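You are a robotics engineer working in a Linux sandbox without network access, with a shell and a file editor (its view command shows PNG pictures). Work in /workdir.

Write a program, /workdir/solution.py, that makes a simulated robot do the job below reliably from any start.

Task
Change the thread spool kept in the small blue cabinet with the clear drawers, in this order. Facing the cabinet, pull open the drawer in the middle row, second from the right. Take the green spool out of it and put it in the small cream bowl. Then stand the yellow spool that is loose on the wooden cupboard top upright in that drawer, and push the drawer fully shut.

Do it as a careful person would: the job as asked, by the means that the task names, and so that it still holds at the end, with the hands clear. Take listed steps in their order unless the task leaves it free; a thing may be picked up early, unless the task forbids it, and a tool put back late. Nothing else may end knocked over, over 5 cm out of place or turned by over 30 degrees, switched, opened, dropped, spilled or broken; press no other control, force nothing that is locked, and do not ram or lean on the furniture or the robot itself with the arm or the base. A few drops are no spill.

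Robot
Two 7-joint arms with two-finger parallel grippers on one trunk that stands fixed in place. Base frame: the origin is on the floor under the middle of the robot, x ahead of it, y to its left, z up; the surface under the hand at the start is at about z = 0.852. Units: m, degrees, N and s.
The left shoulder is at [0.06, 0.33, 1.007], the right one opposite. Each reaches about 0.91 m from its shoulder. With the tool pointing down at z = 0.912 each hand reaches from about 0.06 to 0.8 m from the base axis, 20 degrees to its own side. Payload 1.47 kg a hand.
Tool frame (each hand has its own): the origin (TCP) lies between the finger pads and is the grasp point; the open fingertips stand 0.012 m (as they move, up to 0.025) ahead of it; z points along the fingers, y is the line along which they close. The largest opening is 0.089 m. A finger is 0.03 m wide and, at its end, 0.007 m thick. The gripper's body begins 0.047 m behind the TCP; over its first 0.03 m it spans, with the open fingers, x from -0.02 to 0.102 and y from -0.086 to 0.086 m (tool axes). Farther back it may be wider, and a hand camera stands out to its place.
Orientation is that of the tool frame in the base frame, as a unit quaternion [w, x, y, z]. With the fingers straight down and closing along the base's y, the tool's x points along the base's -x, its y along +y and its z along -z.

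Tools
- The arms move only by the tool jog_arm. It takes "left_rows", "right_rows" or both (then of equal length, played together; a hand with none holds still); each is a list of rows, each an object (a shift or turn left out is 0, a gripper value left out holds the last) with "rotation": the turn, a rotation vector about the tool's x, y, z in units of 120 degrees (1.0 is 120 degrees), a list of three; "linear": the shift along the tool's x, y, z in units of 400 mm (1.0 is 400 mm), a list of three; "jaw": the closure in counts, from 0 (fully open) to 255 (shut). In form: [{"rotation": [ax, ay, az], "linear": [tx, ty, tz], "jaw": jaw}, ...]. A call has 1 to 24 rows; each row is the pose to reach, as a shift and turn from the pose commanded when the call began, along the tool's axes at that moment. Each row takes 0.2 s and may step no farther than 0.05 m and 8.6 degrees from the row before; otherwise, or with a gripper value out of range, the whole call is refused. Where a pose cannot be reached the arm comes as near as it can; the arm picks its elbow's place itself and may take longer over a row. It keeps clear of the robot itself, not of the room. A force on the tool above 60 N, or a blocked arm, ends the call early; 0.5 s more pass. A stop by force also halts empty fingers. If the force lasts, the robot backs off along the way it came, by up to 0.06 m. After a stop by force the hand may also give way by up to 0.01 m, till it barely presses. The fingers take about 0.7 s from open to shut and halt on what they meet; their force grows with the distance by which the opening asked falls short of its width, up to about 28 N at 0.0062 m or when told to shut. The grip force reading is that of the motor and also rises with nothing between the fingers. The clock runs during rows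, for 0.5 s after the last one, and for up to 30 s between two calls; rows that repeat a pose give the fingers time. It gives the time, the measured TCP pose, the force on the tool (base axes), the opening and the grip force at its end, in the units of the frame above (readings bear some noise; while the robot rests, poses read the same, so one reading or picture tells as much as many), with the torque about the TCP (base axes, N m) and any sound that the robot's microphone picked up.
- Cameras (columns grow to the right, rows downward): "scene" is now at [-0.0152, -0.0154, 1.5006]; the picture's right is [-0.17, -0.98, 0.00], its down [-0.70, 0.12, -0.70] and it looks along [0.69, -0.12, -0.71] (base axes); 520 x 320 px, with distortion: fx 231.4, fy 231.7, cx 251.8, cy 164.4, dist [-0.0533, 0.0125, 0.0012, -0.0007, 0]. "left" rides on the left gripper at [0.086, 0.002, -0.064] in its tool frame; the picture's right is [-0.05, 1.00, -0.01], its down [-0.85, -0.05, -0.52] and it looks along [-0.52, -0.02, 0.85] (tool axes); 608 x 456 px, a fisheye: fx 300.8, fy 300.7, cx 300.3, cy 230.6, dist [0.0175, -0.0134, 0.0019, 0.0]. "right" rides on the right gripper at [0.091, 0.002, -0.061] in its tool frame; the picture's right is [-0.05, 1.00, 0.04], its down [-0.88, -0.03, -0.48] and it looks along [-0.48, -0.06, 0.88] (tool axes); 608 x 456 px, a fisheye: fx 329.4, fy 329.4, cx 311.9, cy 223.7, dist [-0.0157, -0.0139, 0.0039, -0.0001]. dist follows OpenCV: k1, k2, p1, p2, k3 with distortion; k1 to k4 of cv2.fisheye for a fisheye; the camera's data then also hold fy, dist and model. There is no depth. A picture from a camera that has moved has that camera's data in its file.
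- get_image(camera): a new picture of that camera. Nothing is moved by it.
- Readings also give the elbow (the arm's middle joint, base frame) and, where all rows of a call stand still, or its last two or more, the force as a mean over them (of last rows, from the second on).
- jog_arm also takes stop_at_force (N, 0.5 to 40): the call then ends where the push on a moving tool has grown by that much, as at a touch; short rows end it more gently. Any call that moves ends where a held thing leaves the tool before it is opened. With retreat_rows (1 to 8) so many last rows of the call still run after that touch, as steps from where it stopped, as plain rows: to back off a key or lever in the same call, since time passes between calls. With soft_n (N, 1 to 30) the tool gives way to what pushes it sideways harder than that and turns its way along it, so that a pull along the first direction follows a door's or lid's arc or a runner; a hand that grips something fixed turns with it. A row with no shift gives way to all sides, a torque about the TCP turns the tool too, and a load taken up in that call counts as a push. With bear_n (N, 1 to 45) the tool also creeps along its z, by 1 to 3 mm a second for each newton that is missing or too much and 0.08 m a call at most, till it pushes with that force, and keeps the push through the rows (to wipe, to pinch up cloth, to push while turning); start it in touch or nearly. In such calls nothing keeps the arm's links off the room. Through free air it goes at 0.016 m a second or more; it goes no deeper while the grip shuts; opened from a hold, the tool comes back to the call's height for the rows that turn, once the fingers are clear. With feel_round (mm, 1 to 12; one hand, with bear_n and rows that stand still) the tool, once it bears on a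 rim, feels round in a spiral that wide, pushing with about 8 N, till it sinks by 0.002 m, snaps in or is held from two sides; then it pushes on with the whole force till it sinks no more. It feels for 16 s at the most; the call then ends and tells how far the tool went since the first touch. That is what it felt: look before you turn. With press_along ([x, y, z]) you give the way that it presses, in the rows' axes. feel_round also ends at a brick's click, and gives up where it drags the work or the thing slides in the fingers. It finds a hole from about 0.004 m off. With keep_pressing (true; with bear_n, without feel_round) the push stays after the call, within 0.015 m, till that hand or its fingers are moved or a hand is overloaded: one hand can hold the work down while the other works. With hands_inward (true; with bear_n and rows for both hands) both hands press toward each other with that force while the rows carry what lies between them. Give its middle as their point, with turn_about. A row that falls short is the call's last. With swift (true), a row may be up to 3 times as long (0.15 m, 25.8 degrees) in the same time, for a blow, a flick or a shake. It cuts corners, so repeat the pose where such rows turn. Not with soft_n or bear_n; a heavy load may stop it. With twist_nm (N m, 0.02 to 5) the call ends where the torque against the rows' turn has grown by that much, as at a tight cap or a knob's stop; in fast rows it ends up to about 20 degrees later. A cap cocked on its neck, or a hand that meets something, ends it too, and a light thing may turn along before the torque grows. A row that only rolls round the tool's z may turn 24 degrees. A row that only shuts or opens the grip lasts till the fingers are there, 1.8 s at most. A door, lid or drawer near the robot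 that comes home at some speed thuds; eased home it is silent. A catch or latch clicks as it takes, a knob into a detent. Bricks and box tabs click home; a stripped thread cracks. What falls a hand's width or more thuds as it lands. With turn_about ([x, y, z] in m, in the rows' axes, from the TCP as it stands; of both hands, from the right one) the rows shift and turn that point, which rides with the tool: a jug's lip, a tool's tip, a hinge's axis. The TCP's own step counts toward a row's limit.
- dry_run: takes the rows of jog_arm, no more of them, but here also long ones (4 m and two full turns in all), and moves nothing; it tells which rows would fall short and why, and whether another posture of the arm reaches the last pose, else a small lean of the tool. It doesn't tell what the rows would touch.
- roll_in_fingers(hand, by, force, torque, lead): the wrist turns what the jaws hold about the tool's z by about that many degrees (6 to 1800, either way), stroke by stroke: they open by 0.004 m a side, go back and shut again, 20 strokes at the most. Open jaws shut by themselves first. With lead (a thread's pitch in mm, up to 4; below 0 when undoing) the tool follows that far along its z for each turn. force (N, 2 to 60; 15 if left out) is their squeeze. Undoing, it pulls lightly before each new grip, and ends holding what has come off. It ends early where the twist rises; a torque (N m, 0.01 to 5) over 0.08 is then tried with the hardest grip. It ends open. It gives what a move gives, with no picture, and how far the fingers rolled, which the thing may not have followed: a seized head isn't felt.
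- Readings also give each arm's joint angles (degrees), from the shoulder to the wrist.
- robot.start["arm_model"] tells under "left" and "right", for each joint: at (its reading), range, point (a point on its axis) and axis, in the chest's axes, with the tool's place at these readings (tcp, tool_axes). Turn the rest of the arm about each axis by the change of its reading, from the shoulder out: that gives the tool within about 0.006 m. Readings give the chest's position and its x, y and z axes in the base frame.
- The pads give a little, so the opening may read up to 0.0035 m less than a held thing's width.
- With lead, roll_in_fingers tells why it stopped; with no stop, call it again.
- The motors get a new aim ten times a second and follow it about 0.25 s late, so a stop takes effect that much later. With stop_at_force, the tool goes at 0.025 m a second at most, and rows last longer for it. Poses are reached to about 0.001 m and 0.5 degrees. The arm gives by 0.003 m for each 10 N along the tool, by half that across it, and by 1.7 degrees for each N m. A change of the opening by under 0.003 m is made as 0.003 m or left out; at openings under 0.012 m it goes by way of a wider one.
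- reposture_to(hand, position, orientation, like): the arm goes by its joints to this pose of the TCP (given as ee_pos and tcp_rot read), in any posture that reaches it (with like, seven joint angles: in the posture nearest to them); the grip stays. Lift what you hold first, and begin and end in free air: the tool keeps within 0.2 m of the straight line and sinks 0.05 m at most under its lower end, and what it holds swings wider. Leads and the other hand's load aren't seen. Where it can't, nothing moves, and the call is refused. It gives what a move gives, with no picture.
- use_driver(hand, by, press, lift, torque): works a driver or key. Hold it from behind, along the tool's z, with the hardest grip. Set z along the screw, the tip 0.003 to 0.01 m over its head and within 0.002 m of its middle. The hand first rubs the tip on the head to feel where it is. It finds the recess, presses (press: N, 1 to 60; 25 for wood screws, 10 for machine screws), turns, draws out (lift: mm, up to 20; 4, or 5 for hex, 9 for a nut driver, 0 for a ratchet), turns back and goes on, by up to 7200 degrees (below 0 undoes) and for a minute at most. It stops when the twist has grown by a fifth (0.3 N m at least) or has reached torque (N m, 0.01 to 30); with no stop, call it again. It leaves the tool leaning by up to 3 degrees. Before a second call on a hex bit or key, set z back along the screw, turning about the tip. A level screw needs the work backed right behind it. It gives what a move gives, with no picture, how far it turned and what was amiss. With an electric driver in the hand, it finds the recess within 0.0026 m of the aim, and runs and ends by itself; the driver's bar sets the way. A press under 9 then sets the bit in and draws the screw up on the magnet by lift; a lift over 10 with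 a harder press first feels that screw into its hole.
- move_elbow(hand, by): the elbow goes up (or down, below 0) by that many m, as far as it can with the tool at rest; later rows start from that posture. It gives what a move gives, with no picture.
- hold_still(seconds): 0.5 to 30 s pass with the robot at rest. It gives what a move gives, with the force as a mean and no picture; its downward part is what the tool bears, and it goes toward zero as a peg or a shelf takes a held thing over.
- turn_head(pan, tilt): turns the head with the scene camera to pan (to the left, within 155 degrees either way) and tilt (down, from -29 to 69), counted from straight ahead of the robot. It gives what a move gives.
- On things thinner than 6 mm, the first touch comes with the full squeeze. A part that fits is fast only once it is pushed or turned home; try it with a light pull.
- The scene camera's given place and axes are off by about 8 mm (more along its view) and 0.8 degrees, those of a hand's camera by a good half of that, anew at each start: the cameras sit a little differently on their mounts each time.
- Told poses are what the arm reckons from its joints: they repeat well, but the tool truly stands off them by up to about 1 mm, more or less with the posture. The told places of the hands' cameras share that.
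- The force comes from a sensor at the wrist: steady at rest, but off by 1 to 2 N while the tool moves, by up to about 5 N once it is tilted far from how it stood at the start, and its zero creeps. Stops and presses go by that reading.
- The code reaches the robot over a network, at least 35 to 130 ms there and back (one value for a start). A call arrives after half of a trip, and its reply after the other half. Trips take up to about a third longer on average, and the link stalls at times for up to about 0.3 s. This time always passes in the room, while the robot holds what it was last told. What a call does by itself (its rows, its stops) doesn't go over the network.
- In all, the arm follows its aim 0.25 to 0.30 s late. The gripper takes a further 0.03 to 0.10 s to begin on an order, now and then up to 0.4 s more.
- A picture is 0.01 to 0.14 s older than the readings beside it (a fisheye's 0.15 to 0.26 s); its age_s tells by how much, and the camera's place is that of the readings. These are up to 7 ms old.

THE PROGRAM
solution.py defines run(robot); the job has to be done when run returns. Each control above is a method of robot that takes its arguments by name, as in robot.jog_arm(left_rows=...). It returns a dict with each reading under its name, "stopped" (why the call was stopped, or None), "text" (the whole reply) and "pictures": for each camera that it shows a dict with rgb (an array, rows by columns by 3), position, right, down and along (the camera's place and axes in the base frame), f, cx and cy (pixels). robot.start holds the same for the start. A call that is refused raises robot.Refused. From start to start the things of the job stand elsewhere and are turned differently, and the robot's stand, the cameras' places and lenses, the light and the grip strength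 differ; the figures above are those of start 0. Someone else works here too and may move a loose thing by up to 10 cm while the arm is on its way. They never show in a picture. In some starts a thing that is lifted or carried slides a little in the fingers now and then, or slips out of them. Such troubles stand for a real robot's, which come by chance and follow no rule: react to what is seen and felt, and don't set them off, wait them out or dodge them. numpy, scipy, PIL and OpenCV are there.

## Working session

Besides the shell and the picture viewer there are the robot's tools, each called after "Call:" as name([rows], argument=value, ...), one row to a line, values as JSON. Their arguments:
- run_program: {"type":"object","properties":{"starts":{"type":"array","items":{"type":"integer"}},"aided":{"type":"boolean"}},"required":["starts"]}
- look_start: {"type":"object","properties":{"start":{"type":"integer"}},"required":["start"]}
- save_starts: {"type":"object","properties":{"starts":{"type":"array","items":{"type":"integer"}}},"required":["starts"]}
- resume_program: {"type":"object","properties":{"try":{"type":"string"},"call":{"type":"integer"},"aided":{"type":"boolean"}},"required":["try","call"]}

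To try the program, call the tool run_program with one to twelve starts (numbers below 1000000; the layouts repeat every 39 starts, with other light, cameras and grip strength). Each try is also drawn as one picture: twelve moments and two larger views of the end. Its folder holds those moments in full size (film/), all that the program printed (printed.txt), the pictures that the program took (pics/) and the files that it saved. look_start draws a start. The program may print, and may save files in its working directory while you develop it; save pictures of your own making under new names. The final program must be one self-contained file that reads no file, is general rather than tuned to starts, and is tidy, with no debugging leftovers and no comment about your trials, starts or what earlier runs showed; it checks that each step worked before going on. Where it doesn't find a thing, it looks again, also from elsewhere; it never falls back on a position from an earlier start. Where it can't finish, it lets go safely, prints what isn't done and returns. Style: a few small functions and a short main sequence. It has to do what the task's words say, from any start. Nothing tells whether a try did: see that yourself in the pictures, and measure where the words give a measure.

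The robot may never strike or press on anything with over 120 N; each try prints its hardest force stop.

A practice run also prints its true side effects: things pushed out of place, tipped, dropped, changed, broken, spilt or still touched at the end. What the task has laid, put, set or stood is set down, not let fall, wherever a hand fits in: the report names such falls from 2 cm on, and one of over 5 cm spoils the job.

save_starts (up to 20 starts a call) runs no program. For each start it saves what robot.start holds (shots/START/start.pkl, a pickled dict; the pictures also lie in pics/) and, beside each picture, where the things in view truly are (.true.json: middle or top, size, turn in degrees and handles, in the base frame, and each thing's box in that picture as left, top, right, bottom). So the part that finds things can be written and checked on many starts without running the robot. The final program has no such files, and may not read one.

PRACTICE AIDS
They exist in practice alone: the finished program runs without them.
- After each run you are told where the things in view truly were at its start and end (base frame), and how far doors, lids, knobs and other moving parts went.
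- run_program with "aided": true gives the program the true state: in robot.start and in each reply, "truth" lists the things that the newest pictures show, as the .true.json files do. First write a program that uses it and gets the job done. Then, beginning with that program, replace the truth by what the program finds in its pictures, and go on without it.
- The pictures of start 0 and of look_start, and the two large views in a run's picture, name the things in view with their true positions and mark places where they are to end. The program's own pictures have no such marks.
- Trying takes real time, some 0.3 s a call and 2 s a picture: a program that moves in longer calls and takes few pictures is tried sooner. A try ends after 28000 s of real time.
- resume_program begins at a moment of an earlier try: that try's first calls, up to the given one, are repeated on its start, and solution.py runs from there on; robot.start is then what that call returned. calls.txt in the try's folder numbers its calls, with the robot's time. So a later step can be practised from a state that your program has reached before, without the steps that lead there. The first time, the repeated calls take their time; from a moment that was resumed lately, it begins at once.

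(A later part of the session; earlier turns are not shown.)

```bash
cd /workdir && ls runs/056_start460959 runs/056_start460959/pics runs/056_start460959/film && cat runs/056_start460959/printed.txt && cat runs/056_start460959/calls.txt | cut -c1-220
```

```text
runs/056_start460959:
calls.txt
film
film.png
pics
printed.txt
solution.py

runs/056_start460959/film:
00_0s.png
01_26s.png
02_75s.png
03_104s.png
04_156s.png
05_221s.png
06_323s.png
07_447s.png
08_615s.png
09_721s.png
10_846s.png
11_982s.png

runs/056_start460959/pics:
000_left.json
000_left.png
000_right.json
000_right.png
000_scene.json
000_scene.png
001_scene.json
001_scene.png
003_left.json
003_left.png
009_left.json
009_left.png
011_right.json
011_right.png
016_right.json
016_right.png
018_scene.json
018_scene.png
022_right.json
022_right.png
025_right.json
025_right.png
029_right.json
029_right.png
035_left.json
035_left.png
039_left.json
039_left.png
043_left.json
043_left.png
061_left.json
061_left.png
065_left.json
065_left.png
068_left.json
068_left.png
072_left.json
072_left.png
092_left.json
092_left.png
095_left.json
095_left.png
113_left.json
113_left.png
117_left.json
117_left.png
123_left.json
123_left.png
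132_left.json
132_left.png
138_left.json
138_left.png
150_left.json
150_left.png
154_left.json
154_left.png
158_left.json
158_left.png
161_left.json
161_left.png
167_left.json
167_left.png
177_left.json
177_left.png
180_left.json
180_left.png
186_left.json
186_left.png
196_left.json
196_left.png
199_left.json
199_left.png
202_left.json
202_left.png
206_left.json
206_left.png
209_left.json
209_left.png
213_right.json
213_right.png
216_right.json
216_right.png
230_right.json
230_right.png
233_right.json
233_right.png
238_left.json
238_left.png
241_left.json
241_left.png
246_left.json
246_left.png
250_right.json
250_right.png
253_right.json
253_right.png
268_right.json
268_right.png
272_right.json
272_right.png
277_left.json
277_left.png
280_left.json
280_left.png
283_left.json
283_left.png
288_right.json
288_right.png
291_right.json
291_right.png
304_right.json
304_right.png
307_right.json
307_right.png
312_left.json
312_left.png
315_left.json
315_left.png
318_left.json
318_left.png
323_right.json
323_right.png
326_right.json
326_right.png
341_right.json
341_right.png
344_right.json
344_right.png
349_left.json
349_left.png
352_left.json
352_left.png
355_left.json
355_left.png
360_right.json
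360_right.png
363_right.json
363_right.png
375_right.json
375_right.png
379_right.json
379_right.png
384_left.json
384_left.png
387_left.json
387_left.png
390_left.json
390_left.png
394_right.json
394_right.png
397_right.json
397_right.png
412_right.json
412_right.png
415_right.json
415_right.png
421_left.json
421_left.png
424_left.json
424_left.png
427_left.json
427_left.png
431_right.json
431_right.png
434_right.json
434_right.png
447_right.json
447_right.png
450_right.json
450_right.png
455_left.json
455_left.png
458_left.json
458_left.png
461_left.json
461_left.png
465_right.json
465_right.png
469_right.json
469_right.png
483_right.json
483_right.png
486_right.json
486_right.png
492_left.json
492_left.png
495_left.json
495_left.png
499_left.json
499_left.png
503_right.json
503_right.png
506_right.json
506_right.png
519_right.json
519_right.png
522_right.json
522_right.png
527_left.json
527_left.png
530_left.json
530_left.png
533_left.json
533_left.png
537_right.json
537_right.png
540_right.json
540_right.png
555_right.json
555_right.png
558_right.json
558_right.png
563_left.json
563_left.png
566_left.json
566_left.png
569_left.json
569_left.png
574_right.json
574_right.png
577_right.json
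577_right.png
589_right.json
589_right.png
592_right.json
592_right.png
597_left.json
597_left.png
600_left.json
600_left.png
604_left.json
604_left.png
608_right.json
608_right.png
611_right.json
611_right.png
Setback: the bowl is not seen where it was
Setback: the yellow spool did not come along
Setback: the yellow spool did not come along
Setback: the yellow spool is not to be seen
Setback: the yellow spool is not to be seen
Setback: the yellow spool is not to be seen
Setback: the yellow spool is not to be seen
Setback: the yellow spool is not to be seen
Setback: the yellow spool is not to be seen
Setback: the yellow spool is not to be seen
Setback: the yellow spool is not to be seen
Setback: the yellow spool is not to be seen
Setback: the yellow spool is not to be seen
Setback: the yellow spool is not to be seen
Setback: the yellow spool is not to be seen
Not done: stand the yellow spool in the drawer; shut the drawer
1 0.1 s get_image
2 1.2 s hold_still
3 1.4 s get_image
4 2.7 s reposture_to
5 4.0 s reposture_to
6 5.5 s reposture_to
7 6.6 s hold_still
8 6.8 s get_image
9 8.1 s hold_still
10 8.2 s get_image
11 9.6 s reposture_to
12 11.6 s reposture_to
13 12.7 s hold_still
14 12.8 s get_image
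15 14.3 s turn_head
16 14.4 s get_image
17 19.5 s reposture_to
18 20.6 s hold_still
19 20.8 s get_image
20 23.2 s reposture_to
21 24.3 s hold_still
22 24.4 s get_image
23 26.0 s reposture_to
24 27.1 s hold_still
25 27.3 s get_image
26 29.9 s reposture_to
27 32.4 s reposture_to
28 35.0 s reposture_to
29 36.1 s hold_still
30 36.3 s get_image
31 37.9 s reposture_to
32 39.1 s hold_still
33 39.2 s get_image
34 54.6 s reposture_to
35 55.7 s hold_still
36 56.0 s get_image
37 58.2 s jog_arm
38 59.7 s reposture_to
39 62.5 s jog_arm
40 65.5 s jog_arm
41 66.6 s jog_arm
42 70.5 s jog_arm
43 74.8 s jog_arm
44 77.9 s jog_arm
45 79.0 s jog_arm
46 80.7 s jog_arm
47 82.3 s jog_arm
48 84.3 s reposture_to
49 85.4 s hold_still
50 85.6 s get_image
51 87.4 s reposture_to
52 88.5 s hold_still
53 88.6 s get_image
54 91.1 s reposture_to
55 92.3 s hold_still
56 92.4 s get_image
57 95.0 s reposture_to
58 96.2 s hold_still
59 96.3 s get_image
60 103.9 s jog_arm
61 106.6 s reposture_to
62 109.3 s reposture_to
63 111.9 s jog_arm
64 115.0 s jog_arm
65 116.1 s jog_arm
66 118.1 s jog_arm
67 119.2 s jog_arm
68 122.1 s jog_arm
69 123.4 s jog_arm
70 125.1 s jog_arm
71 128.1 s reposture_to
72 130.9 s reposture_to
73 132.0 s hold_still
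74 132.2 s get_image
75 134.9 s reposture_to
76 136.0 s hold_still
77 136.2 s get_image
78 145.7 s jog_arm
79 147.9 s reposture_to
80 150.1 s reposture_to
81 152.8 s jog_arm
82 155.9 s jog_arm
83 156.9 s jog_arm
84 159.0 s jog_arm
85 160.1 s jog_arm
86 163.0 s jog_arm
87 164.3 s jog_arm
88 165.9 s jog_arm
89 168.4 s reposture_to
90 170.6 s reposture_to
91 171.8 s hold_still
92 171.9 s get_image
93 173.7 s reposture_to
94 174.8 s hold_still
95 174.9 s get_image
96 179.8 s jog_arm
97 181.5 s reposture_to
98 184.2 s jog_arm
99 185.3 s hold_still
100 185.4 s get_image
101 189.2 s jog_arm
102 190.3 s jog_arm
103 192.0 s jog_arm
104 193.7 s jog_arm
105 195.8 s reposture_to
106 200.9 s jog_arm
107 202.1 s hold_still
108 202.2 s get_image
109 203.2 s jog_arm
110 205.4 s jog_arm
111 207.7 s reposture_to
112 208.8 s hold_still
113 208.9 s get_image
114 210.9 s reposture_to
115 215.3 s jog_arm
116 217.7 s jog_arm
117 221.3 s jog_arm
118 222.4 s hold_still
119 223.5 s jog_arm
120 225.3 s jog_arm
121 227.6 s jog_arm
122 229.6 s reposture_to
123 230.7 s hold_still
124 230.9 s get_image
125 232.0 s reposture_to
126 233.1 s hold_still
127 233.2 s get_image
128 234.9 s reposture_to
129 237.6 s reposture_to
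130 238.7 s hold_still
131 238.9 s get_image
132 241.3 s reposture_to
133 242.4 s hold_still
134 242.6 s get_image
135 255.6 s jog_arm
136 256.8 s reposture_to
137 261.5 s jog_arm
138 262.6 s hold_still
139 262.8 s get_image
140 266.4 s jog_arm
141 267.7 s jog_arm
142 269.3 s jog_arm
143 270.4 s hold_still
144 271.3 s jog_arm
145 273.8 s jog_arm
146 275.0 s reposture_to
147 276.1 s hold_still
148 276.3 s get_image
149 277.9 s reposture_to
150 279.0 s hold_still
151 279.1 s get_image
152 291.1 s jog_arm
153 292.3 s reposture_to
154 297.1 s jog_arm
155 298.2 s hold_still
156 298.3 s get_image
157 302.0 s jog_arm
158 303.3 s jog_arm
159 305.5 s jog_arm
160 306.6 s hold_still
161 307.5 s jog_arm
162 310.0 s jog_arm
163 311.2 s reposture_to
164 312.4 s hold_still
165 312.5 s get_image
166 314.4 s reposture_to
167 315.5 s hold_still
168 315.6 s get_image
169 319.0 s reposture_to
170 320.1 s hold_still
171 320.2 s get_image
172 323.3 s reposture_to
173 324.4 s hold_still
174 324.5 s get_image
175 327.8 s reposture_to
176 329.0 s hold_still
177 329.3 s get_image
178 331.7 s reposture_to
179 334.3 s reposture_to
180 335.4 s hold_still
181 335.5 s get_image
182 339.0 s reposture_to
183 340.1 s hold_still
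184 340.2 s get_image
185 342.0 s jog_arm
186 343.7 s reposture_to
187 345.4 s reposture_to
188 348.1 s jog_arm
189 351.1 s jog_arm
190 355.8 s jog_arm
191 356.9 s jog_arm
192 358.7 s jog_arm
193 360.4 s jog_arm
194 362.3 s reposture_to
195 363.4 s hold_still
196 363.5 s get_image
197 365.6 s reposture_to
198 366.7 s hold_still
199 366.8 s get_image
200 369.1 s reposture_to
201 370.6 s reposture_to
202 372.1 s reposture_to
203 373.3 s hold_still
204 373.4 s get_image
205 376.3 s reposture_to
206 377.5 s hold_still
207 377.6 s get_image
208 380.5 s reposture_to
209 381.8 s reposture_to
210 382.9 s hold_still
211 383.0 s get_image
212 386.0 s reposture_to
213 387.9 s reposture_to
214 389.0 s hold_still
215 389.1 s get_image
216 391.8 s reposture_to
217 392.9 s hold_still
218 393.1 s get_image
219 394.7 s jog_arm
220 397.1 s reposture_to
221 398.6 s reposture_to
222 402.2 s jog_arm
223 405.3 s jog_arm
224 406.4 s jog_arm
225 410.4 s jog_arm
226 413.6 s jog_arm
227 415.1 s jog_arm
228 417.0 s jog_arm
229 418.7 s jog_arm
230 420.4 s reposture_to
231 421.5 s hold_still
232 421.6 s get_image
233 423.8 s reposture_to
234 424.9 s hold_still
235 425.0 s get_image
236 427.2 s reposture_to
237 428.7 s reposture_to
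238 431.0 s reposture_to
239 432.1 s hold_still
240 432.3 s get_image
241 434.7 s reposture_to
242 435.8 s hold_still
243 435.9 s get_image
244 439.2 s reposture_to
245 440.4 s hold_still
246 440.5 s get_image
247 443.5 s reposture_to
248 445.5 s reposture_to
249 446.6 s hold_still
250 446.8 s get_image
251 449.4 s reposture_to
252 450.5 s hold_still
253 450.6 s get_image
254 452.1 s jog_arm
255 454.0 s reposture_to
256 456.4 s reposture_to
257 460.0 s jog_arm
258 463.1 s jog_arm
259 467.7 s jog_arm
260 468.8 s jog_arm
261 470.7 s jog_arm
262 472.4 s jog_arm
263 474.3 s reposture_to
264 475.4 s hold_still
265 475.6 s get_image
266 477.8 s reposture_to
267 478.9 s hold_still
268 479.0 s get_image
269 481.3 s reposture_to
270 482.7 s reposture_to
271 484.4 s reposture_to
272 485.5 s hold_still
273 485.6 s get_image
274 487.8 s reposture_to
275 488.9 s hold_still
276 489.0 s get_image
277 491.7 s reposture_to
278 492.9 s hold_still
279 493.0 s get_image
280 495.2 s reposture_to
281 497.8 s reposture_to
282 498.9 s hold_still
283 499.1 s get_image
284 501.7 s reposture_to
285 502.8 s hold_still
286 502.9 s get_image
287 505.2 s jog_arm
288 506.9 s reposture_to
289 508.6 s reposture_to
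290 511.3 s jog_arm
291 514.4 s jog_arm
292 515.5 s jog_arm
293 519.5 s jog_arm
294 523.0 s jog_arm
295 524.0 s jog_arm
296 525.7 s jog_arm
297 527.4 s jog_arm
298 529.2 s reposture_to
299 530.3 s hold_still
300 530.5 s get_image
301 532.4 s reposture_to
302 533.6 s hold_still
303 533.7 s get_image
304 536.0 s reposture_to
305 537.4 s reposture_to
306 538.9 s reposture_to
307 540.0 s hold_still
308 540.1 s get_image
309 542.3 s reposture_to
310 543.4 s hold_still
311 543.6 s get_image
312 546.8 s reposture_to
313 548.0 s hold_still
314 548.1 s get_image
315 551.1 s reposture_to
316 553.1 s reposture_to
317 554.2 s hold_still
318 554.4 s get_image
319 557.0 s reposture_to
320 558.2 s hold_still
321 558.3 s get_image
322 559.9 s jog_arm
323 561.5 s reposture_to
324 563.2 s reposture_to
325 566.0 s jog_arm
326 569.0 s jog_arm
327 573.7 s jog_arm
328 574.8 s jog_arm
329 576.7 s jog_arm
330 578.4 s jog_arm
331 580.2 s reposture_to
332 581.3 s hold_still
333 581.5 s get_image
334 583.5 s reposture_to
335 584.7 s hold_still
336 584.8 s get_image
337 587.9 s reposture_to
338 589.4 s reposture_to
339 591.0 s reposture_to
340 592.1 s hold_still
341 592.2 s get_image
342 595.2 s reposture_to
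343 596.4 s hold_still
344 596.5 s get_image
345 599.0 s reposture_to
346 600.1 s hold_still
347 600.3 s get_image
348 603.3 s reposture_to
349 606.0 s reposture_to
350 607.1 s hold_still
351 607.2 s get_image
352 609.9 s reposture_to
353 611.0 s hold_still
354 611.2 s get_image
355 612.8 s jog_arm
356 614.5 s reposture_to
357 616.9 s reposture_to
358 620.4 s jog_arm
359 623.5 s jog_arm
360 624.8 s jog_arm
361 628.7 s jog_arm
362 632.0 s jog_arm
363 633.1 s jog_arm
364 634.8 s jog_arm
365 636.5 s jog_arm
366 638.2 s reposture_to
367 639.3 s hold_still
368 639.4 s get_image
369 641.5 s reposture_to
370 642.7 s hold_still
371 642.8 s get_image
372 645.1 s reposture_to
373 647.3 s reposture_to
374 649.6 s reposture_to
375 650.7 s hold_still
376 650.9 s get_image
377 653.0 s reposture_to
378 654.1 s hold_still
379 654.3 s get_image
380 656.9 s reposture_to
381 658.0 s hold_still
382 658.2 s get_image
383 661.2 s reposture_to
384 663.8 s reposture_to
385 665.0 s hold_still
386 665.1 s get_image
387 668.5 s reposture_to
388 669.6 s hold_still
389 669.8 s get_image
390 671.3 s jog_arm
391 673.8 s reposture_to
392 675.4 s reposture_to
393 679.0 s jog_arm
394 682.1 s jog_arm
395 686.7 s jog_arm
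396 687.8 s jog_arm
397 689.7 s jog_arm
398 691.4 s jog_arm
399 693.2 s reposture_to
400 694.3 s hold_still
401 694.4 s get_image
402 696.4 s reposture_to
403 697.5 s hold_still
404 697.7 s get_image
405 700.0 s reposture_to
406 701.6 s reposture_to
407 703.2 s reposture_to
408 704.4 s hold_still
409 704.5 s get_image
410 706.7 s reposture_to
411 707.9 s hold_still
412 708.0 s get_image
413 710.5 s reposture_to
414 711.7 s hold_still
415 711.8 s get_image
416 714.0 s reposture_to
417 715.9 s reposture_to
418 717.0 s hold_still
419 717.1 s get_image
420 720.5 s reposture_to
421 721.7 s hold_still
422 721.8 s get_image
423 723.3 s jog_arm
424 725.7 s reposture_to
425 727.3 s reposture_to
426 730.0 s jog_arm
427 733.9 s jog_arm
428 735.2 s jog_arm
429 739.3 s jog_arm
430 742.7 s jog_arm
431 743.8 s jog_arm
432 745.5 s jog_arm
433 747.1 s jog_arm
434 749.0 s reposture_to
435 750.1 s hold_still
436 750.2 s get_image
437 752.4 s reposture_to
438 753.6 s hold_still
439 753.7 s get_image
440 755.9 s reposture_to
441 758.1 s reposture_to
442 760.4 s reposture_to
443 761.5 s hold_still
444 761.6 s get_image
445 764.6 s reposture_to
446 765.7 s hold_still
447 765.8 s get_image
448 768.7 s reposture_to
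449 770.1 s reposture_to
450 771.3 s hold_still
451 771.4 s get_image
452 773.7 s reposture_to
453 775.5 s reposture_to
454 776.7 s hold_still
455 776.8 s get_image
456 779.4 s reposture_to
457 780.5 s hold_still
458 780.6 s get_image
459 783.1 s jog_arm
460 784.8 s reposture_to
461 787.2 s reposture_to
462 790.8 s jog_arm
463 793.8 s jog_arm
464 798.5 s jog_arm
465 799.6 s jog_arm
466 801.6 s jog_arm
467 803.3 s jog_arm
468 805.1 s reposture_to
469 806.3 s hold_still
470 806.4 s get_image
471 808.5 s reposture_to
472 809.6 s hold_still
473 809.7 s get_image
474 812.8 s reposture_to
475 814.2 s reposture_to
476 816.5 s reposture_to
477 817.6 s hold_still
478 817.8 s get_image
479 820.8 s reposture_to
480 822.0 s hold_still
481 822.1 s get_image
482 824.6 s reposture_to
483 825.7 s hold_still
484 825.9 s get_image
485 828.9 s reposture_to
486 831.5 s reposture_to
487 832.7 s hold_still
488 832.8 s get_image
489 835.5 s reposture_to
490 836.6 s hold_still
491 836.7 s get_image
492 838.4 s jog_arm
493 840.8 s reposture_to
494 842.3 s reposture_to
495 845.9 s jog_arm
496 849.0 s jog_arm
497 850.0 s jog_arm
498 854.0 s jog_arm
499 857.6 s jog_arm
500 858.7 s jog_arm
501 860.4 s jog_arm
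502 862.2 s jog_arm
503 864.7 s reposture_to
504 865.8 s hold_still
505 866.0 s get_image
506 868.0 s reposture_to
507 869.1 s hold_still
508 869.2 s get_image
509 872.3 s reposture_to
510 874.5 s reposture_to
511 876.8 s reposture_to
512 877.9 s hold_still
513 878.1 s get_image
514 881.0 s reposture_to
515 882.1 s hold_still
516 882.3 s get_image
517 885.6 s reposture_to
518 886.7 s hold_still
519 886.8 s get_image
520 889.2 s reposture_to
521 891.9 s reposture_to
522 893.0 s hold_still
523 893.1 s get_image
524 895.9 s reposture_to
525 897.1 s hold_still
526 897.3 s get_image
527 898.9 s jog_arm
528 901.4 s reposture_to
529 903.0 s reposture_to
530 906.6 s jog_arm
531 909.8 s jog_arm
532 914.4 s jog_arm
533 915.7 s jog_arm
534 917.4 s jog_arm
535 919.1 s jog_arm
536 921.1 s reposture_to
537 922.2 s hold_still
538 922.3 s get_image
539 924.4 s reposture_to
540 925.5 s hold_still
541 925.6 s get_image
542 928.1 s reposture_to
543 929.6 s reposture_to
544 931.9 s reposture_to
545 933.1 s hold_still
546 933.2 s get_image
547 936.2 s reposture_to
548 937.4 s hold_still
549 937.5 s get_image
550 941.0 s reposture_to
551 942.1 s hold_still
552 942.2 s get_image
553 944.7 s reposture_to
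554 946.7 s reposture_to
555 947.8 s hold_still
556 948.2 s get_image
557 950.8 s reposture_to
558 951.9 s hold_still
559 952.1 s get_image
560 953.6 s jog_arm
561 956.0 s reposture_to
562 957.6 s reposture_to
563 961.1 s jog_arm
564 964.2 s jog_arm
565 965.3 s jog_arm
566 969.2 s jog_arm
567 972.4 s jog_arm
568 974.3 s jog_arm
569 976.2 s jog_arm
570 978.1 s jog_arm
571 980.5 s reposture_to
572 982.3 s reposture_to
```

```bash
cd /workdir && sed -n 1,640p solution.py
```

```text
"""Change the thread spool in the small blue cabinet.

Everything is planned in the work frame. Its origin is on the cupboard top under the middle of
the wanted drawer's shut front; x points out of the cabinet, y to the right as one faces it.
"""
import itertools
from contextlib import contextmanager
from dataclasses import dataclass, field, replace

import cv2
import numpy as np
from numpy.linalg import inv, norm
from scipy.ndimage import map_coordinates
from scipy.spatial.distance import cdist
from scipy.spatial.transform import Rotation

# The cabinet's proportions, in m at scale 1. Its place and scale are measured.
COLUMN, ROW = 0.1079, 0.0714
LEFT_END, RIGHT_END, BACK, ROOF = -0.277, 0.169, -0.175, 0.221
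TRAVEL, INNER_LENGTH, INNER_HALF, WALL = 0.132, 0.153, 0.0463, 0.004
FLOOR, RIM = 0.0837, 0.139
TAB_HEIGHT, TAB_HALF, TAB_DEPTH = 0.1153, 0.0315, 0.018

CABINET = (BACK, LEFT_END, 0), (0, RIGHT_END, ROOF)
TOP = (BACK, -0.3, -0.001), (0.275, 0.645, 0)  # the cupboard's top
BACK_WALL, LEFT_WALL = -0.208, -0.468
SPOOL_SIZE, BOWL_SIZE = (0.015, 0.046), (0.063, 0.048)  # usual radius and height; both are measured
THREAD_SHARE, THREAD_INSET = 0.86, 0.007  # the thread's share of the radius; its gap to either end
BOWL_FLOOR = 0.17  # the bowl's inner floor as a share of its height

FULL_OPENING = 0.0889
REST = np.array([0.0, -45, 0, 110, 0, 95, -160])  # joint angles: drawn in, high, looking ahead
LEAST_GAP, AMPLE_GAP = 0.002, 0.012
SAFE_HEIGHT = 0.2  # of the tool between places: a held spool clears the open drawer
LOOKOUTS = (0.06, 0, 0.1), (0.15, 0.25, 0), (0.15, -0.18, 0), (-0.08, 0.3, 0), (0.12, 0.5, 0)
CATCH_REACH = 0.015  # the shut drawer has to be pulled firmly till it is this far from its catch
AJAR = 0.025  # the drawer is pushed in this far while it is in the way
UP = np.array([0.0, 0.0, 1.0])


class Setback(Exception):
    """An attempt at a step did not work."""


@dataclass
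class Cylinder:
    pose: np.ndarray  # of its middle, with z along its axis
    radius: float
    height: float

    @property
    def place(self):
        return self.pose[:3, 3]

    @property
    def axis(self):
        return self.pose[:3, 2]

    @property
    def standing(self):
        return abs(self.axis[2]) > 0.9

    @property
    def flipped(self):
        return replace(self, pose=self.pose @ pose(angles=(0, 180, 0)))

    def span(self, tool):
        """Its width between the fingers of a tool in this pose."""
        return self.height if abs(self.axis @ tool[:3, 1]) > 0.7 else 2 * self.radius

    @property
    def core(self):
        """The middles of balls that fill it, in its own axes."""
        return grid([0], [0], np.linspace(-1, 1, 3) * (self.height / 2 - 0.65 * self.radius))


@dataclass
class World:
    frame: np.ndarray = field(default_factory=lambda: np.eye(4))  # work frame in the base frame
    scale: float = 1.0
    drawn: float = 0.0  # how far the drawer stands out
    jostled: bool = False  # whether the drawer may have been shifted since it was slid
    things: dict = field(default_factory=dict)  # cylinders named "bowl", "green" and "yellow"
    others: list = field(default_factory=list)  # cylinders round all else to keep clear of
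    misses: list = field(default_factory=list)  # tool poses at which something went wrong


@dataclass
class Way:
    arm: "Arm"
    opening: float
    poses: np.ndarray  # of the tool, joined by straight lines: high up, close by, at the work
    joints: np.ndarray  # at the first pose
    gap: float  # to the nearest thing on the way
    mark: float  # the higher the better; -inf if blocked or out of reach
    hold: np.ndarray = None  # the tool's pose in the axes of the spool that it takes


# ---------------------------------------------------------------- geometry

def unit(v):
    return v / (norm(v, axis=-1, keepdims=True) + 1e-12)


def stack(*columns):
    return np.stack(np.broadcast_arrays(*columns), -1).astype(float)


def grid(*axes):
    return stack(*np.meshgrid(*axes, indexing="ij")).reshape(-1, len(axes))


def pose(place=(0, 0, 0), angles=(0, 0, 0)):
    """4 x 4 transforms from places and from turns about z, y and x in degrees."""
    place, angles = np.broadcast_arrays(place, angles)
    result = np.tile(np.eye(4), place.shape[:-1] + (1, 1))
    result[..., :3, :3] = Rotation.from_euler("ZYX", np.radians(angles)).as_matrix()
    result[..., :3, 3] = place
    return result


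def moved(transform, points):
    return points @ transform[..., :3, :3].swapaxes(-1, -2) + transform[..., None, :3, 3]


def straddle(edges, width, count):
    """Pairs of points on either side of edges that are given as (from, to, across)."""
    return np.concatenate([np.linspace(a, b, count)[:, None] + np.outer([-width, width], across)
                           for a, b, across in edges]).reshape(-1, 3)


def climb(score, seeds, spread, keep=1, rounds=10):
    """Maximises a score of many guesses at once from the best seeds; gives (guess, score)."""
    rng, seeds, found = np.random.default_rng(0), np.atleast_2d(seeds), []
    marks = np.concatenate([score(part) for part in np.array_split(seeds, 1 + len(seeds) // 2000)])
    for guess in seeds[np.argsort(-marks)[:keep]]:
        shape = np.eye(len(guess))
        for _ in range(rounds):
            steps = rng.multivariate_normal(np.zeros(len(guess)), shape, 128)
            best = steps[np.argsort(-score(guess + steps * spread))[:16]]
            guess = guess + best.mean(0) * spread
            shape = 0.3 * shape + 0.7 * best.T @ best / len(best)
        found.append((guess, score(guess[None])[0]))
    return max(found, key=lambda each: each[1])


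def fingertip(opening):
    """How far the fingertips stand ahead of the TCP; the fingers swing on links."""
    return np.sqrt(0.055 ** 2 - (opening / 2 - 0.009) ** 2) - 0.030


# ---------------------------------------------------------------- seeing

class View:
    """A picture that can be read at points of the work frame."""

    def __init__(self, picture, world, arm=None):
        self.picture, self.world, self.arm = picture, world, arm
        self.told = np.eye(4)
        self.told[:3] = stack(*(picture[key] for key in ("right", "down", "along", "position")))
        self.rgb = cv2.GaussianBlur(np.float32(picture["rgb"]), (0, 0), 0.7)
        self.tints = cv2.split(-np.diff(np.log(self.rgb + 10)))  # red over green, green over blue
        self.hidden = np.zeros(self.rgb.shape[:2], np.uint8)
        if arm:
            self.tool, self.opening = world.frame @ arm.tool, arm.opening
            self.hide_fingers()

    @property
    def eye(self):
        """The camera's pose in the work frame, corrected for how it sits on its mount."""
        fix = self.tool @ self.arm.mount @ inv(self.tool) if self.arm else np.eye(4)
        return inv(self.world.frame) @ fix @ self.told

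    def pixels(self, points):
        lens, k = self.picture, self.picture["dist"]
        x, y, z = np.moveaxis(moved(inv(self.eye), points), -1, 0)
        off = np.hypot(x, y) + 1e-9
        if lens["model"] == "fisheye":
            radius, terms = np.arctan2(off, z), [*k[::-1], 1]
        else:
            radius, terms = off / np.maximum(z, 1e-3), [k[4], k[1], k[0], 1]
        gain = radius * np.polyval(terms, np.minimum(radius ** 2, 3)) / off
        return lens["f"] * x * gain + lens["cx"], lens["fy"] * y * gain + lens["cy"]

    def hide_fingers(self):
        """Marks the pixels that the camera's own fingers cover."""
        y, z = self.opening / 2 - 0.002, fingertip(self.opening)
        finger = np.vstack([grid([-0.017, 0.017], [y, y + 0.013], [z + 0.002]),
                            grid([-0.017, 0.017], [y, y + 0.02], [z - 0.04]),
                            grid([-0.017, 0.017], [y - 0.01, y + 0.05], [z - 0.08])])
        for side in (1, -1):
            corners = moved(inv(self.world.frame) @ self.tool, finger * [1, side, 1])
            hull = cv2.convexHull(np.int32(stack(*self.pixels(corners))))
            cv2.fillConvexPoly(self.hidden, hull, 1)

    def reader(self, image, blur=0.0):
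        """A function from points to the image's values there, NaN where they are not seen."""
        image = np.float32(image)
        image = np.where(self.hidden, np.nan, cv2.GaussianBlur(image, (0, 0), blur) if blur else image)
        return lambda points: map_coordinates(image, self.pixels(points)[::-1], order=1, cval=np.nan)

    def colour(self, name, blur=0.0):
        """A reader for how strongly a colour shows."""
        warm, light = self.tints[0] - self.arm.cast[0], self.tints[1] - self.arm.cast[1]
        lit = self.rgb[..., 1] > 20
        strength = {"yellow": np.tanh(np.maximum(np.minimum(light - 1.6 * warm - 0.08, 5 * warm), 0) / 0.3),
                    "green": np.tanh(np.maximum(np.minimum(-warm, light), 0) / 0.07) * lit,
                    "wood": np.minimum(warm + light - 0.28, 0.55 - warm),
                    "pale": np.clip((0.33 - abs(warm + light)) / 0.1, -1, 1),
                    "cream": np.log(self.rgb[..., 2] + 10) - abs(warm + light - 0.1)}[name]
        return self.reader(strength, blur)

    def crossings(self, points, low, high):
        """Where sight lines through points enter and leave a box at scale 1; NaN if they miss it."""
        eye = self.eye[:3, 3]
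        shares = (np.array([[low], [high]]) * self.world.scale - eye) / (points - eye)
        enter, leave = shares.min(0).max(1), shares.max(0).min(1)
        return eye + np.where(enter < leave, [enter, leave], np.nan)[..., None] * (points - eye)

    def meets(self, points, box):
        return np.isfinite(self.crossings(points, *box)[0, :, 0])


def contrast(values, soft=1.0):
    """The mean step down from the first to the second of each pair of values."""
    return np.nan_to_num(np.arcsinh((values[..., ::2] - values[..., 1::2]) / soft)).mean(-1)


def finger_outline(opening, width):
    y, z = opening / 2, fingertip(opening)
    one = straddle([((0.015, y + 0.007, z - 0.002), (0.015, y + 0.007, z - 0.012), (0, -1, 0)),
                    ((0.0145, y + 0.003, z), (0.0145, y + 0.006, z), (-0.7, 0, -0.7)),
                    ((-0.011, y, z - 0.001), (0.011, y, z - 0.001), (0, 1, -0.5)),
                    ((-0.014, y, z - 0.004), (-0.014, y, z - 0.03), (0, 1, 0))], width, 8)
    return np.vstack([one, one * [1, -1, 1]])


def calibrate(arm, views):
    """Finds how a hand's camera is shifted on its mount from where it sees the black fingers."""
    for view in views:
        view.hidden[:] = 0
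    for width, spread in ((0.005, 0.007), (0.002, 0.003), (0.0006, 0.001)):
        parts = [(view.reader(view.rgb.max(2), 800 * width), inv(view.world.frame) @ view.tool,
                  finger_outline(view.opening, width)) for view in views]

        def score(shifts):
            return sum(contrast(read(moved(tool, outline - shifts[:, None])), 10)
                       for read, tool, outline in parts)

        arm.mount = pose(climb(score, np.zeros(3), spread)[0]) @ arm.mount
    for view in views:
        view.hide_fingers()


def drawer_outlines(width):
    """Pairs (blue frame, clear front) round the drawers, less the two an open drawer blurs."""
    y, low, high = 0.0492, 0.0785, 0.1385
    one = straddle([((0, -0.04, low), (0, 0.04, low), UP),
                    ((0, -0.04, high), (0, 0.04, high), -UP),
                    ((0, -y, 0.09), (0, -y, 0.13), (0, 1, 0)),
                    ((0, y, 0.09), (0, y, 0.13), (0, -1, 0))], width, 4)
    return np.vstack([one + (-WALL, column * COLUMN, row * ROW)
                      for column in (-2, -1, 0, 1) for row in (-1, 0, 1) if column or row == 1])


def cabinet_sketch():
    """A few pairs (blue, not blue) that tell the cabinet from afar."""
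    pairs = []
    for y in np.arange(-2, 2) * COLUMN:
        pairs += [(-0.03, y, ROOF), (0, y, 0.175), (BACK + 0.03, y, ROOF), (BACK, y, ROOF + 0.04),
                  (0, y, 0.005), (0.04, y, 0)]
        for z in 0.039 + np.arange(3) * ROW:
            pairs += [(0, y - COLUMN / 2, z - ROW / 2), (0, y, z), (0, y + COLUMN / 2, z), (0, y, z)]
    for y, out in ((LEFT_END, -0.04), (RIGHT_END, 0.04)):
        for x, z in ((-0.13, ROOF), (-0.05, ROOF), (0, 0.146), (0, 0.075)):
            pairs += [(x, y - out / (2 if x else 8), z), (x if x else 0.02, y + out, z + 0.02)]
    return np.array(pairs)


def placed(guesses, points):
    """The cabinet's points for guesses of (x, y, z, turn, scale)."""
    frames = pose(guesses[:, :3], stack(guesses[:, 3], 0, 0))
    return moved(frames, points * guesses[:, 4, None, None])


def lookalikes(guess):
    """A guess at the cabinet, and the same shifted by a column or a row of drawers."""
    places = placed(guess[None], grid([0], [0, -COLUMN, COLUMN], [0, -ROW, ROW]))[0]
    return stack(*places.T, *guess[3:])


def spot_cabinet(world, views):
    """Sets the work frame roughly, by a search of all the space before the robot."""
    world.frame = np.eye(4)
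    masks = [sum(view.tints) < np.median(sum(view.tints)) - 0.38 for view in views]
    space = grid(np.arange(0.2, 1.3, 0.025), np.arange(-1, 1, 0.025), np.arange(0.8, 1.15, 0.025))
    votes = sum(np.nan_to_num(view.reader(mask, 10)(space)) ** 0.5 for view, mask in zip(views, masks))
    rng, weight = np.random.default_rng(0), np.float64(votes) ** 8 + 1e-12
    middles = space[rng.choice(len(space), 40000, p=weight / weight.sum())]
    facing = np.degrees(np.arctan2(middles[:, 1], middles[:, 0])) + 180
    seeds = stack(*middles.T, facing + rng.uniform(-35, 35, 40000), rng.uniform(0.82, 1.1, 40000))
    seeds[:, :3] = placed(seeds, np.array([[0.05, 0.054, -0.18]]))[:, 0]
    for blur, spread, keep in ((4, 0.015, 12), (4, 0.012, 9), (1.5, 0.006, 3)):
        readers = [view.reader(mask, blur * (2 if view.arm else 1)) for view, mask in zip(views, masks)]

        def score(guesses, sketch=cabinet_sketch()):
            points = placed(guesses, sketch)
            return sum(contrast(read(points), 0.2) for read in readers)

        guess, fit = climb(score, seeds, spread * np.array([1, 1, 1, 300, 2]), keep)
        seeds = lookalikes(guess)
    world.frame, world.scale = pose(guess[:3], (guess[3], 0, 0)), guess[4]
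    return fit


def fit_cabinet(world, views):
    """Refines the work frame, the scale and one hand camera's tilt; tells how well they fit."""
    tools = [inv(world.frame) @ view.tool for view in views]
    guess = np.array([0, 0, 0, 0, world.scale, 0, 0, 0])
    for width, blur, tilt in ((0.004, 2.0, 0.0), (0.002, 0.8, 0.2), (0.0012, 0.0, 0.1)):
        readers, outlines = [view.reader(-view.rgb[..., 0], blur) for view in views], drawer_outlines(width)

        def score(guesses):
            points, untilt = placed(guesses, outlines), inv(pose(angles=guesses[:, 5:]))
            return np.mean([contrast(read(moved(tool @ untilt @ inv(tool), points)), 15)
                            for read, tool in zip(readers, tools)], 0) - 0.01 * (guesses[:, 5:] ** 2).sum(1)

        spread = [width] * 3 + [150 * width, 2 * width] + [tilt] * 3
< truncated lines 329-371 >
... 1)):
        readers = [view.colour("cream", blur) for view in views]

        def marks(guesses):
            x, y, radius, height = guesses.T
            radii = radius[:, None] + np.tile([-width, width], len(turns))
            points = stack(x, y, height)[:, None] + circle * radii[..., None]
            odd = 8 * ((guesses[:, 2:] / BOWL_SIZE / world.scale - 1) ** 2).sum(1)
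            return np.array([contrast(read(points), 0.13) for read in readers]) - odd

        guess, _ = climb(lambda guesses: marks(guesses).mean(0), guess, width / 2, keep)
    x, y, radius, height = guess
    return Cylinder(pose((x, y, height / 2)), radius, height) if marks(guess[None]).max() > 1.1 else None


def thread_outline(poses, radius, height, eye, width):
    """Pairs (thread, not thread) round what an eye sees of the thread on each of these spools."""
    middle, axis = poses[:, :3, 3], poses[:, :3, 2]
    sight, width = unit(eye - middle), np.maximum(width, 0.006 * norm(eye - middle, axis=1))
    steep = (axis * sight).sum(1)
    axis = axis * np.where(steep < 0, -1, 1)[:, None]
    side = unit(np.cross(axis, sight))
    turns, half = np.radians(np.linspace(-50, 50, 5)), height / 2 - THREAD_INSET
    reach = width / np.sqrt(1.05 - steep ** 2)
    points = [stack(0, sign * (THREAD_SHARE * radius + out * width), level * half)
              for sign in (-1, 1) for level in np.linspace(-0.8, 0.2, 5) for out in (-1, 1)]
    points += [stack(wide * radius * np.cos(turn), wide * radius * np.sin(turn), end * (half + out * reach))
               for end, wide in ((1, 1), (-1, THREAD_SHARE)) for turn in turns for out in (-1, 1)]
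    return middle[:, None] + np.stack(points, 1) @ np.stack([np.cross(side, axis), side, axis], 1)


def fit_spool(views, colour, seeds):
    """The best spool from seeds of (x, y, lowest z, turn, tilt, radius, height), and its mark."""
    def spools(guesses):
        x, y, low, turn, tilt, radius, height = guesses.T
        z = low + radius * abs(np.sin(np.radians(tilt))) + height / 2 * abs(np.cos(np.radians(tilt)))
        return pose(stack(x, y, z), stack(turn, tilt, 0)), radius, height

    guess, usual, freedom = seeds, seeds[0, 5:], np.array([0.7, 0.7, 0, 3000, 0, 0.2, 0.6])
    for width, blur, keep in ((0.006, 1.5, 2), (0.003, 0.5, 1), (0.0013, 0, 1)):
        readers = [(view.colour(colour, blur), view.eye[:3, 3]) for view in views]

        def marks(guesses):
            odd = ((guesses[:, 5:] / usual - 1) ** 2).sum(1)
            return np.array([contrast(read(thread_outline(*spools(guesses), eye, width)))
                             for read, eye in readers]) - 4 * odd

        guess, _ = climb(lambda guesses: marks(guesses).mean(0), guess, width * freedom, keep)
    return Cylinder(*(part[0] for part in spools(guess[None]))), marks(guess[None]).sum()


def see_spool(world, views, colour):
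    """The spool, standing or lying on the top, in the bowl or in the drawer; None if it isn't seen."""
    top, fits, size = free_top(world, 0, 0.008), [], np.array(SPOOL_SIZE) * world.scale
    top[over_bowl(world, top), 2] = BOWL_FLOOR * world.things["bowl"].height
    drawer = grid(np.arange(-0.005, world.drawn, 0.005), np.arange(-7, 8) * 0.005, [FLOOR * world.scale])
    for spots in (top, drawer):
        votes = sum(np.nan_to_num(view.colour(colour, 3)(spots + 0.017 * UP)) for view in views)
        spots = spots[np.argsort(-votes)[:150]]
        fits += [fit_spool(views, colour, stack(*spots.T, *angles, *size))
                 for angles in ((0, 0), (0, 90), (60, 90), (120, 90))]
    inside = in_drawer(world, world.things[colour].place) if colour in world.things else colour == "green"
    likely = [mark + 0.05 * spool.standing + 0.12 * (in_drawer(world, spool.place) == inside)
              for spool, mark in fits]
    spool, mark = fits[np.argmax(likely)]
    return spool if mark > 0.3 else None


def see_hole(view, spool):
    """Whether a hole shows in the end of a spool that its axis points to."""
    read, turns = view.reader(np.log(view.rgb[..., 2] + 10)), np.radians(np.arange(0, 360, 45))
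    offsets = np.linspace(-0.3, 0.3, 13) * spool.radius
    middles = grid(offsets, offsets, [spool.height / 2])
    rings = middles[:, None] + 0.45 * spool.radius * stack(np.cos(turns), np.sin(turns), 0)
    return np.any(read(moved(spool.pose, rings)).min(1) - read(moved(spool.pose, middles)) > 0.08)


def see_others(world, views):
    """Whatever else stands on the top, as cylinders at the places that hide the wood in all views."""
    readers = [view.colour("wood") for view in views]

    def filled(points):
        return ~np.any([read(points) > 0 for read in readers], 0)

    points, levels = free_top(world, 0.01, 0.005) + 0.045 * UP, np.arange(0.06, 0.24, 0.005)
    points, screen, found = points[~over_bowl(world, points, 1.2) & filled(points)], CABINET, []
    watched = np.isfinite([read(points) for read in readers]) & [view.meets(points, TOP) for view in views]
    while True:
        watched &= [~view.meets(points, screen) for view in views]
        left = points[watched.any(0)]
        near = cdist(left, left) < 0.04
        if near.sum(1).max(initial=0) < 50:
            return found
        x, y, _ = left[near[near.sum(1).argmax()]].mean(0)
        height = levels[np.cumsum(filled(stack(x, y, levels)) - 0.4).argmax()]
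        found.append(Cylinder(pose((x, y, height / 2)), 0.033 * world.scale + 0.04 * height, height))
        screen = np.array([(x - 0.04, y - 0.04, 0), (x + 0.04, y + 0.04, height + 0.005)]) / world.scale


def see(world, views, name):
    if views:
        return see_bowl(world, views) if name == "bowl" else see_spool(world, views, name)
    return None


# ---------------------------------------------------------------- planning

def solids(world):
    """The room as boxes (low corner, high corner) and rings (x, y, inner, outer, height)."""
    front, side = world.drawn / world.scale, INNER_HALF + WALL
    rear = front - INNER_LENGTH - WALL
    boxes = [((-9, -9, -9), (9, 9, 0)),
             ((-9, -9, 0), (BACK_WALL, 9, 9)),
             ((-9, -9, 0), (9, LEFT_WALL, 9)),
             ((BACK, LEFT_END, 0), (0, -side, ROOF)),
             ((BACK, side, 0), (0, RIGHT_END, ROOF)),
             ((BACK, -side, 0), (0, side, FLOOR)),
             ((BACK, -side, RIM), (0, side, ROOF)),
             ((rear, -side, FLOOR - WALL), (front, side, FLOOR)),
             ((rear, -side, FLOOR), (front, -INNER_HALF, RIM)),
             ((rear, INNER_HALF, FLOOR), (front, side, RIM)),
             ((BACK, -side, FLOOR), (rear, side, RIM)),
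             ((front - WALL, -side, FLOOR), (front, side, RIM))]
    for x, left, right, row in ((front, -TAB_HALF, TAB_HALF, 0),
                                (0, LEFT_END, TAB_HALF - COLUMN, 0), (0, COLUMN - TAB_HALF, RIGHT_END, 0),
                                (0, LEFT_END, RIGHT_END, -1), (0, LEFT_END, RIGHT_END, 1)):
        z = TAB_HEIGHT + row * ROW
        boxes.append(((x, left, z - 0.002), (x + TAB_DEPTH, min(right, COLUMN + TAB_HALF), z + 0.002)))
    rings = [(*other.place[:2], 0, other.radius, other.height) for other in world.others]
    for name, thing in world.things.items():
        if name == "bowl":
            rings += [(*thing.place[:2], inner * thing.radius, thing.radius + 0.003, level * thing.height)
                      for inner, level in ((0, BOWL_FLOOR), (0.5, 0.4), (0.68, 0.65), (0.84, 1.1))]
        else:
            rings.append((*thing.place[:2], 0, 0.025, thing.place[2] + 0.025))
    return np.array(boxes) * world.scale, rings


def clearance(world, transforms, balls):
    """The least gap between the room and balls (x, y, z, radius) carried by each transform."""
    x, y, z = np.float32(np.moveaxis(moved(transforms, balls[..., :3]), -1, 0)).copy()
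    boxes, rings = solids(world)
    least = np.full(x.shape, np.float32(9))

    def beyond(values, low, high):
        return (values - np.clip(values, float(low), float(high))) ** 2

    for low, high in boxes:
        least = np.minimum(least, sum(map(beyond, (x, y, z), low, high)))
    for cx, cy, inner, outer, height in rings:
        off = np.hypot(x - float(cx), y - float(cy))
        least = np.minimum(least, beyond(off, inner, outer) + beyond(z, 0, height))
    return (np.sqrt(least) - balls[..., 3]).min(-1)


def balls_of(*groups):
    return np.vstack([stack(*np.atleast_2d(points).T, radius) for points, radius in groups])


class Arm:
    """One arm: its readings in the work frame, its shape, its kinematics and its plain moves."""

    def __init__(self, robot, name, state, world):
        self.robot, self.name, self.state, self.world = robot, name, state, world
        self.model = {key: np.array(value) for key, value in robot.start["arm_model"][name].items()}
        self.mount = np.eye(4)  # correction of the camera's told pose, in tool axes
        self.told_eye = inv(self.tool) @ View(robot.start["pictures"][name], world).eye
        self.cast = np.zeros(2)  # the tints that its camera gives to grey
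        self.load = None  # the spool in the hand, in tool axes

    @property
    def tool(self):
        result = pose(self.state[self.name + "_ee_pos"])
        result[:3, :3] = Rotation.from_quat(np.roll(self.state[self.name + "_tcp_rot"], -1)).as_matrix()
        return inv(self.world.frame) @ result

    @property
    def joints(self):
        return np.array(self.state[self.name + "_joint angles"])

    @property
    def opening(self):
        return self.state[self.name + "_opening"]

    def hand(self, opening, load=None):
        """Fingers, gripper, camera and a held spool as balls in tool axes."""
        link = np.vstack([np.linspace((0.004, 0.008, -0.045), (0.004, 0.042, -0.068), 5), (0, 0.038, -0.078)])
        finger = balls_of((grid([-0.012, 0.012], [0.0035], np.linspace(-0.036, -0.003, 8)), 0.0035),
                          (grid([-0.006, 0, 0.006], [0.0035], [-0.003]), 0.0035),
                          (grid([-0.005, 0.005], [0.0075], np.linspace(-0.04, -0.013, 5)), 0.005),
                          (grid([-0.005, 0.005], [0.008], [-0.05, -0.06]), 0.009),
                          (link, 0.007), (link * (-1, 1, 1), 0.007)) + (0, opening / 2, fingertip(opening), 0)
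        camera = (self.mount @ self.told_eye @ (0, 0, -0.0125, 1))[:3]
        body = [(grid([-0.011, 0.011], np.linspace(-0.04, 0.04, 7), [-0.056, -0.07]), 0.011),
                (grid([0], [-0.018, 0.018], [-0.1, -0.125]), 0.032),
                (grid([0], [0], [-0.15, -0.18]), 0.042),
                (grid([-0.049], [-0.01, 0.01], np.linspace(-0.111, -0.082, 4)), 0.008),
                (np.linspace(camera, (0.033, 0, -0.115), 7), 0.007), (camera, 0.021)]
        if load:
            body.append((moved(load.pose, load.core), load.radius))
        return np.vstack([finger, finger * (1, -1, 1, 1), balls_of(*body)])

    def forward(self, joints):
        """Tool poses, and a point on and the direction of each joint's axis, for rows of angles."""
        model, points, axes = self.model, [], []
        link = np.tile(inv(self.world.frame) @ pose(self.state["chest position"]), (len(joints), 1, 1))
        for point, axis, angles in zip(model["point"], unit(model["axis"]), (joints - model["at"]).T):
            points.append(moved(link, point[None])[:, 0])
            axes.append(link[:, :3, :3] @ axis)
            link[:, :3, :3] @= Rotation.from_rotvec(np.outer(np.radians(angles), axis)).as_matrix()
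            link[:, :3, 3] = points[-1] - link[:, :3, :3] @ point
        tool = pose(model["tcp"])
        tool[:3, :3] = model["tool_axes"].T
        return link @ tool, np.stack(points, 1), np.stack(axes, 1)

    def solve(self, goals, joints=None):
        """Joint angles for tool poses, with the elbow up, and whether each pose is reached."""
        low, high = (self.model["range"] + (7, -7)).T
        low[3] = 28
        if joints is None:
            wrists = (self.world.frame @ goals @ (0, 0, -0.2, 1))[:, :3] - self.model["point"][0]
            joints = np.tile([0.0, 0, 0, 100, 0, 80, 0], (len(goals), 1))
            joints[:, 0] = np.degrees(np.arctan2(wrists[:, 1], wrists[:, 0])) * self.model["axis"][0, 2]
            tools, _, axes = self.forward(joints)
            now, wanted = tools[:, :3, 1], goals[:, :3, 1]
            joints[:, 6] = np.degrees(np.arctan2((np.cross(now, wanted) * axes[:, 6]).sum(1),
                                                 (now * wanted).sum(1)))
        joints, busy = np.clip(joints, low, high), np.arange(len(goals))
        for _ in range(30):
            tools, points, axes = self.forward(joints[busy])
            turn = Rotation.from_matrix(goals[busy, :3, :3] @ tools[:, :3, :3].swapaxes(1, 2))
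            error = np.hstack([goals[busy, :3, 3] - tools[:, :3, 3], 0.2 * turn.as_rotvec()])
            slopes = np.concatenate([np.cross(axes, tools[:, None, :3, 3] - points), 0.2 * axes], 2)
            ease = np.where((joints[busy] > low) & (joints[busy] < high), (1, 1, 0.1, 1, 1, 1, 1), 0.002)
            eased = slopes * ease[..., None]
            step = eased @ np.linalg.solve(slopes.swapaxes(1, 2) @ eased + 1e-5 * np.eye(6), error[..., None])
            step = np.degrees(step[..., 0])
            step /= np.maximum(1, abs(step).max(1)[:, None] / 15)
            joints[busy] = np.clip(joints[busy] + step, low, high)
            busy = busy[norm(error, axis=1) > 3e-4]
            if not len(busy):
                break
        return joints, ~np.isin(np.arange(len(goals)), busy)

    def limbs(self, joints):
        """The arm from the elbow to the gripper as balls, for rows of angles."""
        tools, points, axes = self.forward(joints)
        elbow, wrist, along = points[:, 3], points[:, 4], tools[:, :3, 2]
        forearm = axes[:, 4] * ((elbow - wrist) * axes[:, 4]).sum(1)[:, None]
        outward = -axes[:, 5] * self.model["axis"][0, 2]
        parts = [(elbow + side * axes[:, 3], 0.065) for side in (-0.06, 0.06)]
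        parts += [(wrist + share * forearm, 0.06) for share in (0, 0.6, 0.8, 1)]
        parts += [(wrist + share * forearm + out * outward, 0.05)
                  for share, out in ((0, 0.085), (0.2, 0.07), (0.4, 0.04))]
        parts += [(points[:, 6] + ahead * along, 0.05) for ahead in (-0.115, -0.06, 0)]
        return np.stack([stack(*middle.T, radius) for middle, radius in parts], 1)

    def move(self, control, **arguments):
        """Calls a control; tells whether it ran to its end, and notices a lost spool."""
        try:
            self.state.update(getattr(self.robot, control)(**arguments))
        except self.robot.Refused as refusal:
            raise Setback(refusal) from refusal
        if self.load and self.state["stopped"]:
            self.state.update(self.robot.hold_still(seconds=0.5), stopped=self.state["stopped"])
        if self.load and self.opening < self.load.radius:
            self.load = None
        return not self.state["stopped"]

    def grip(self, opening):
```

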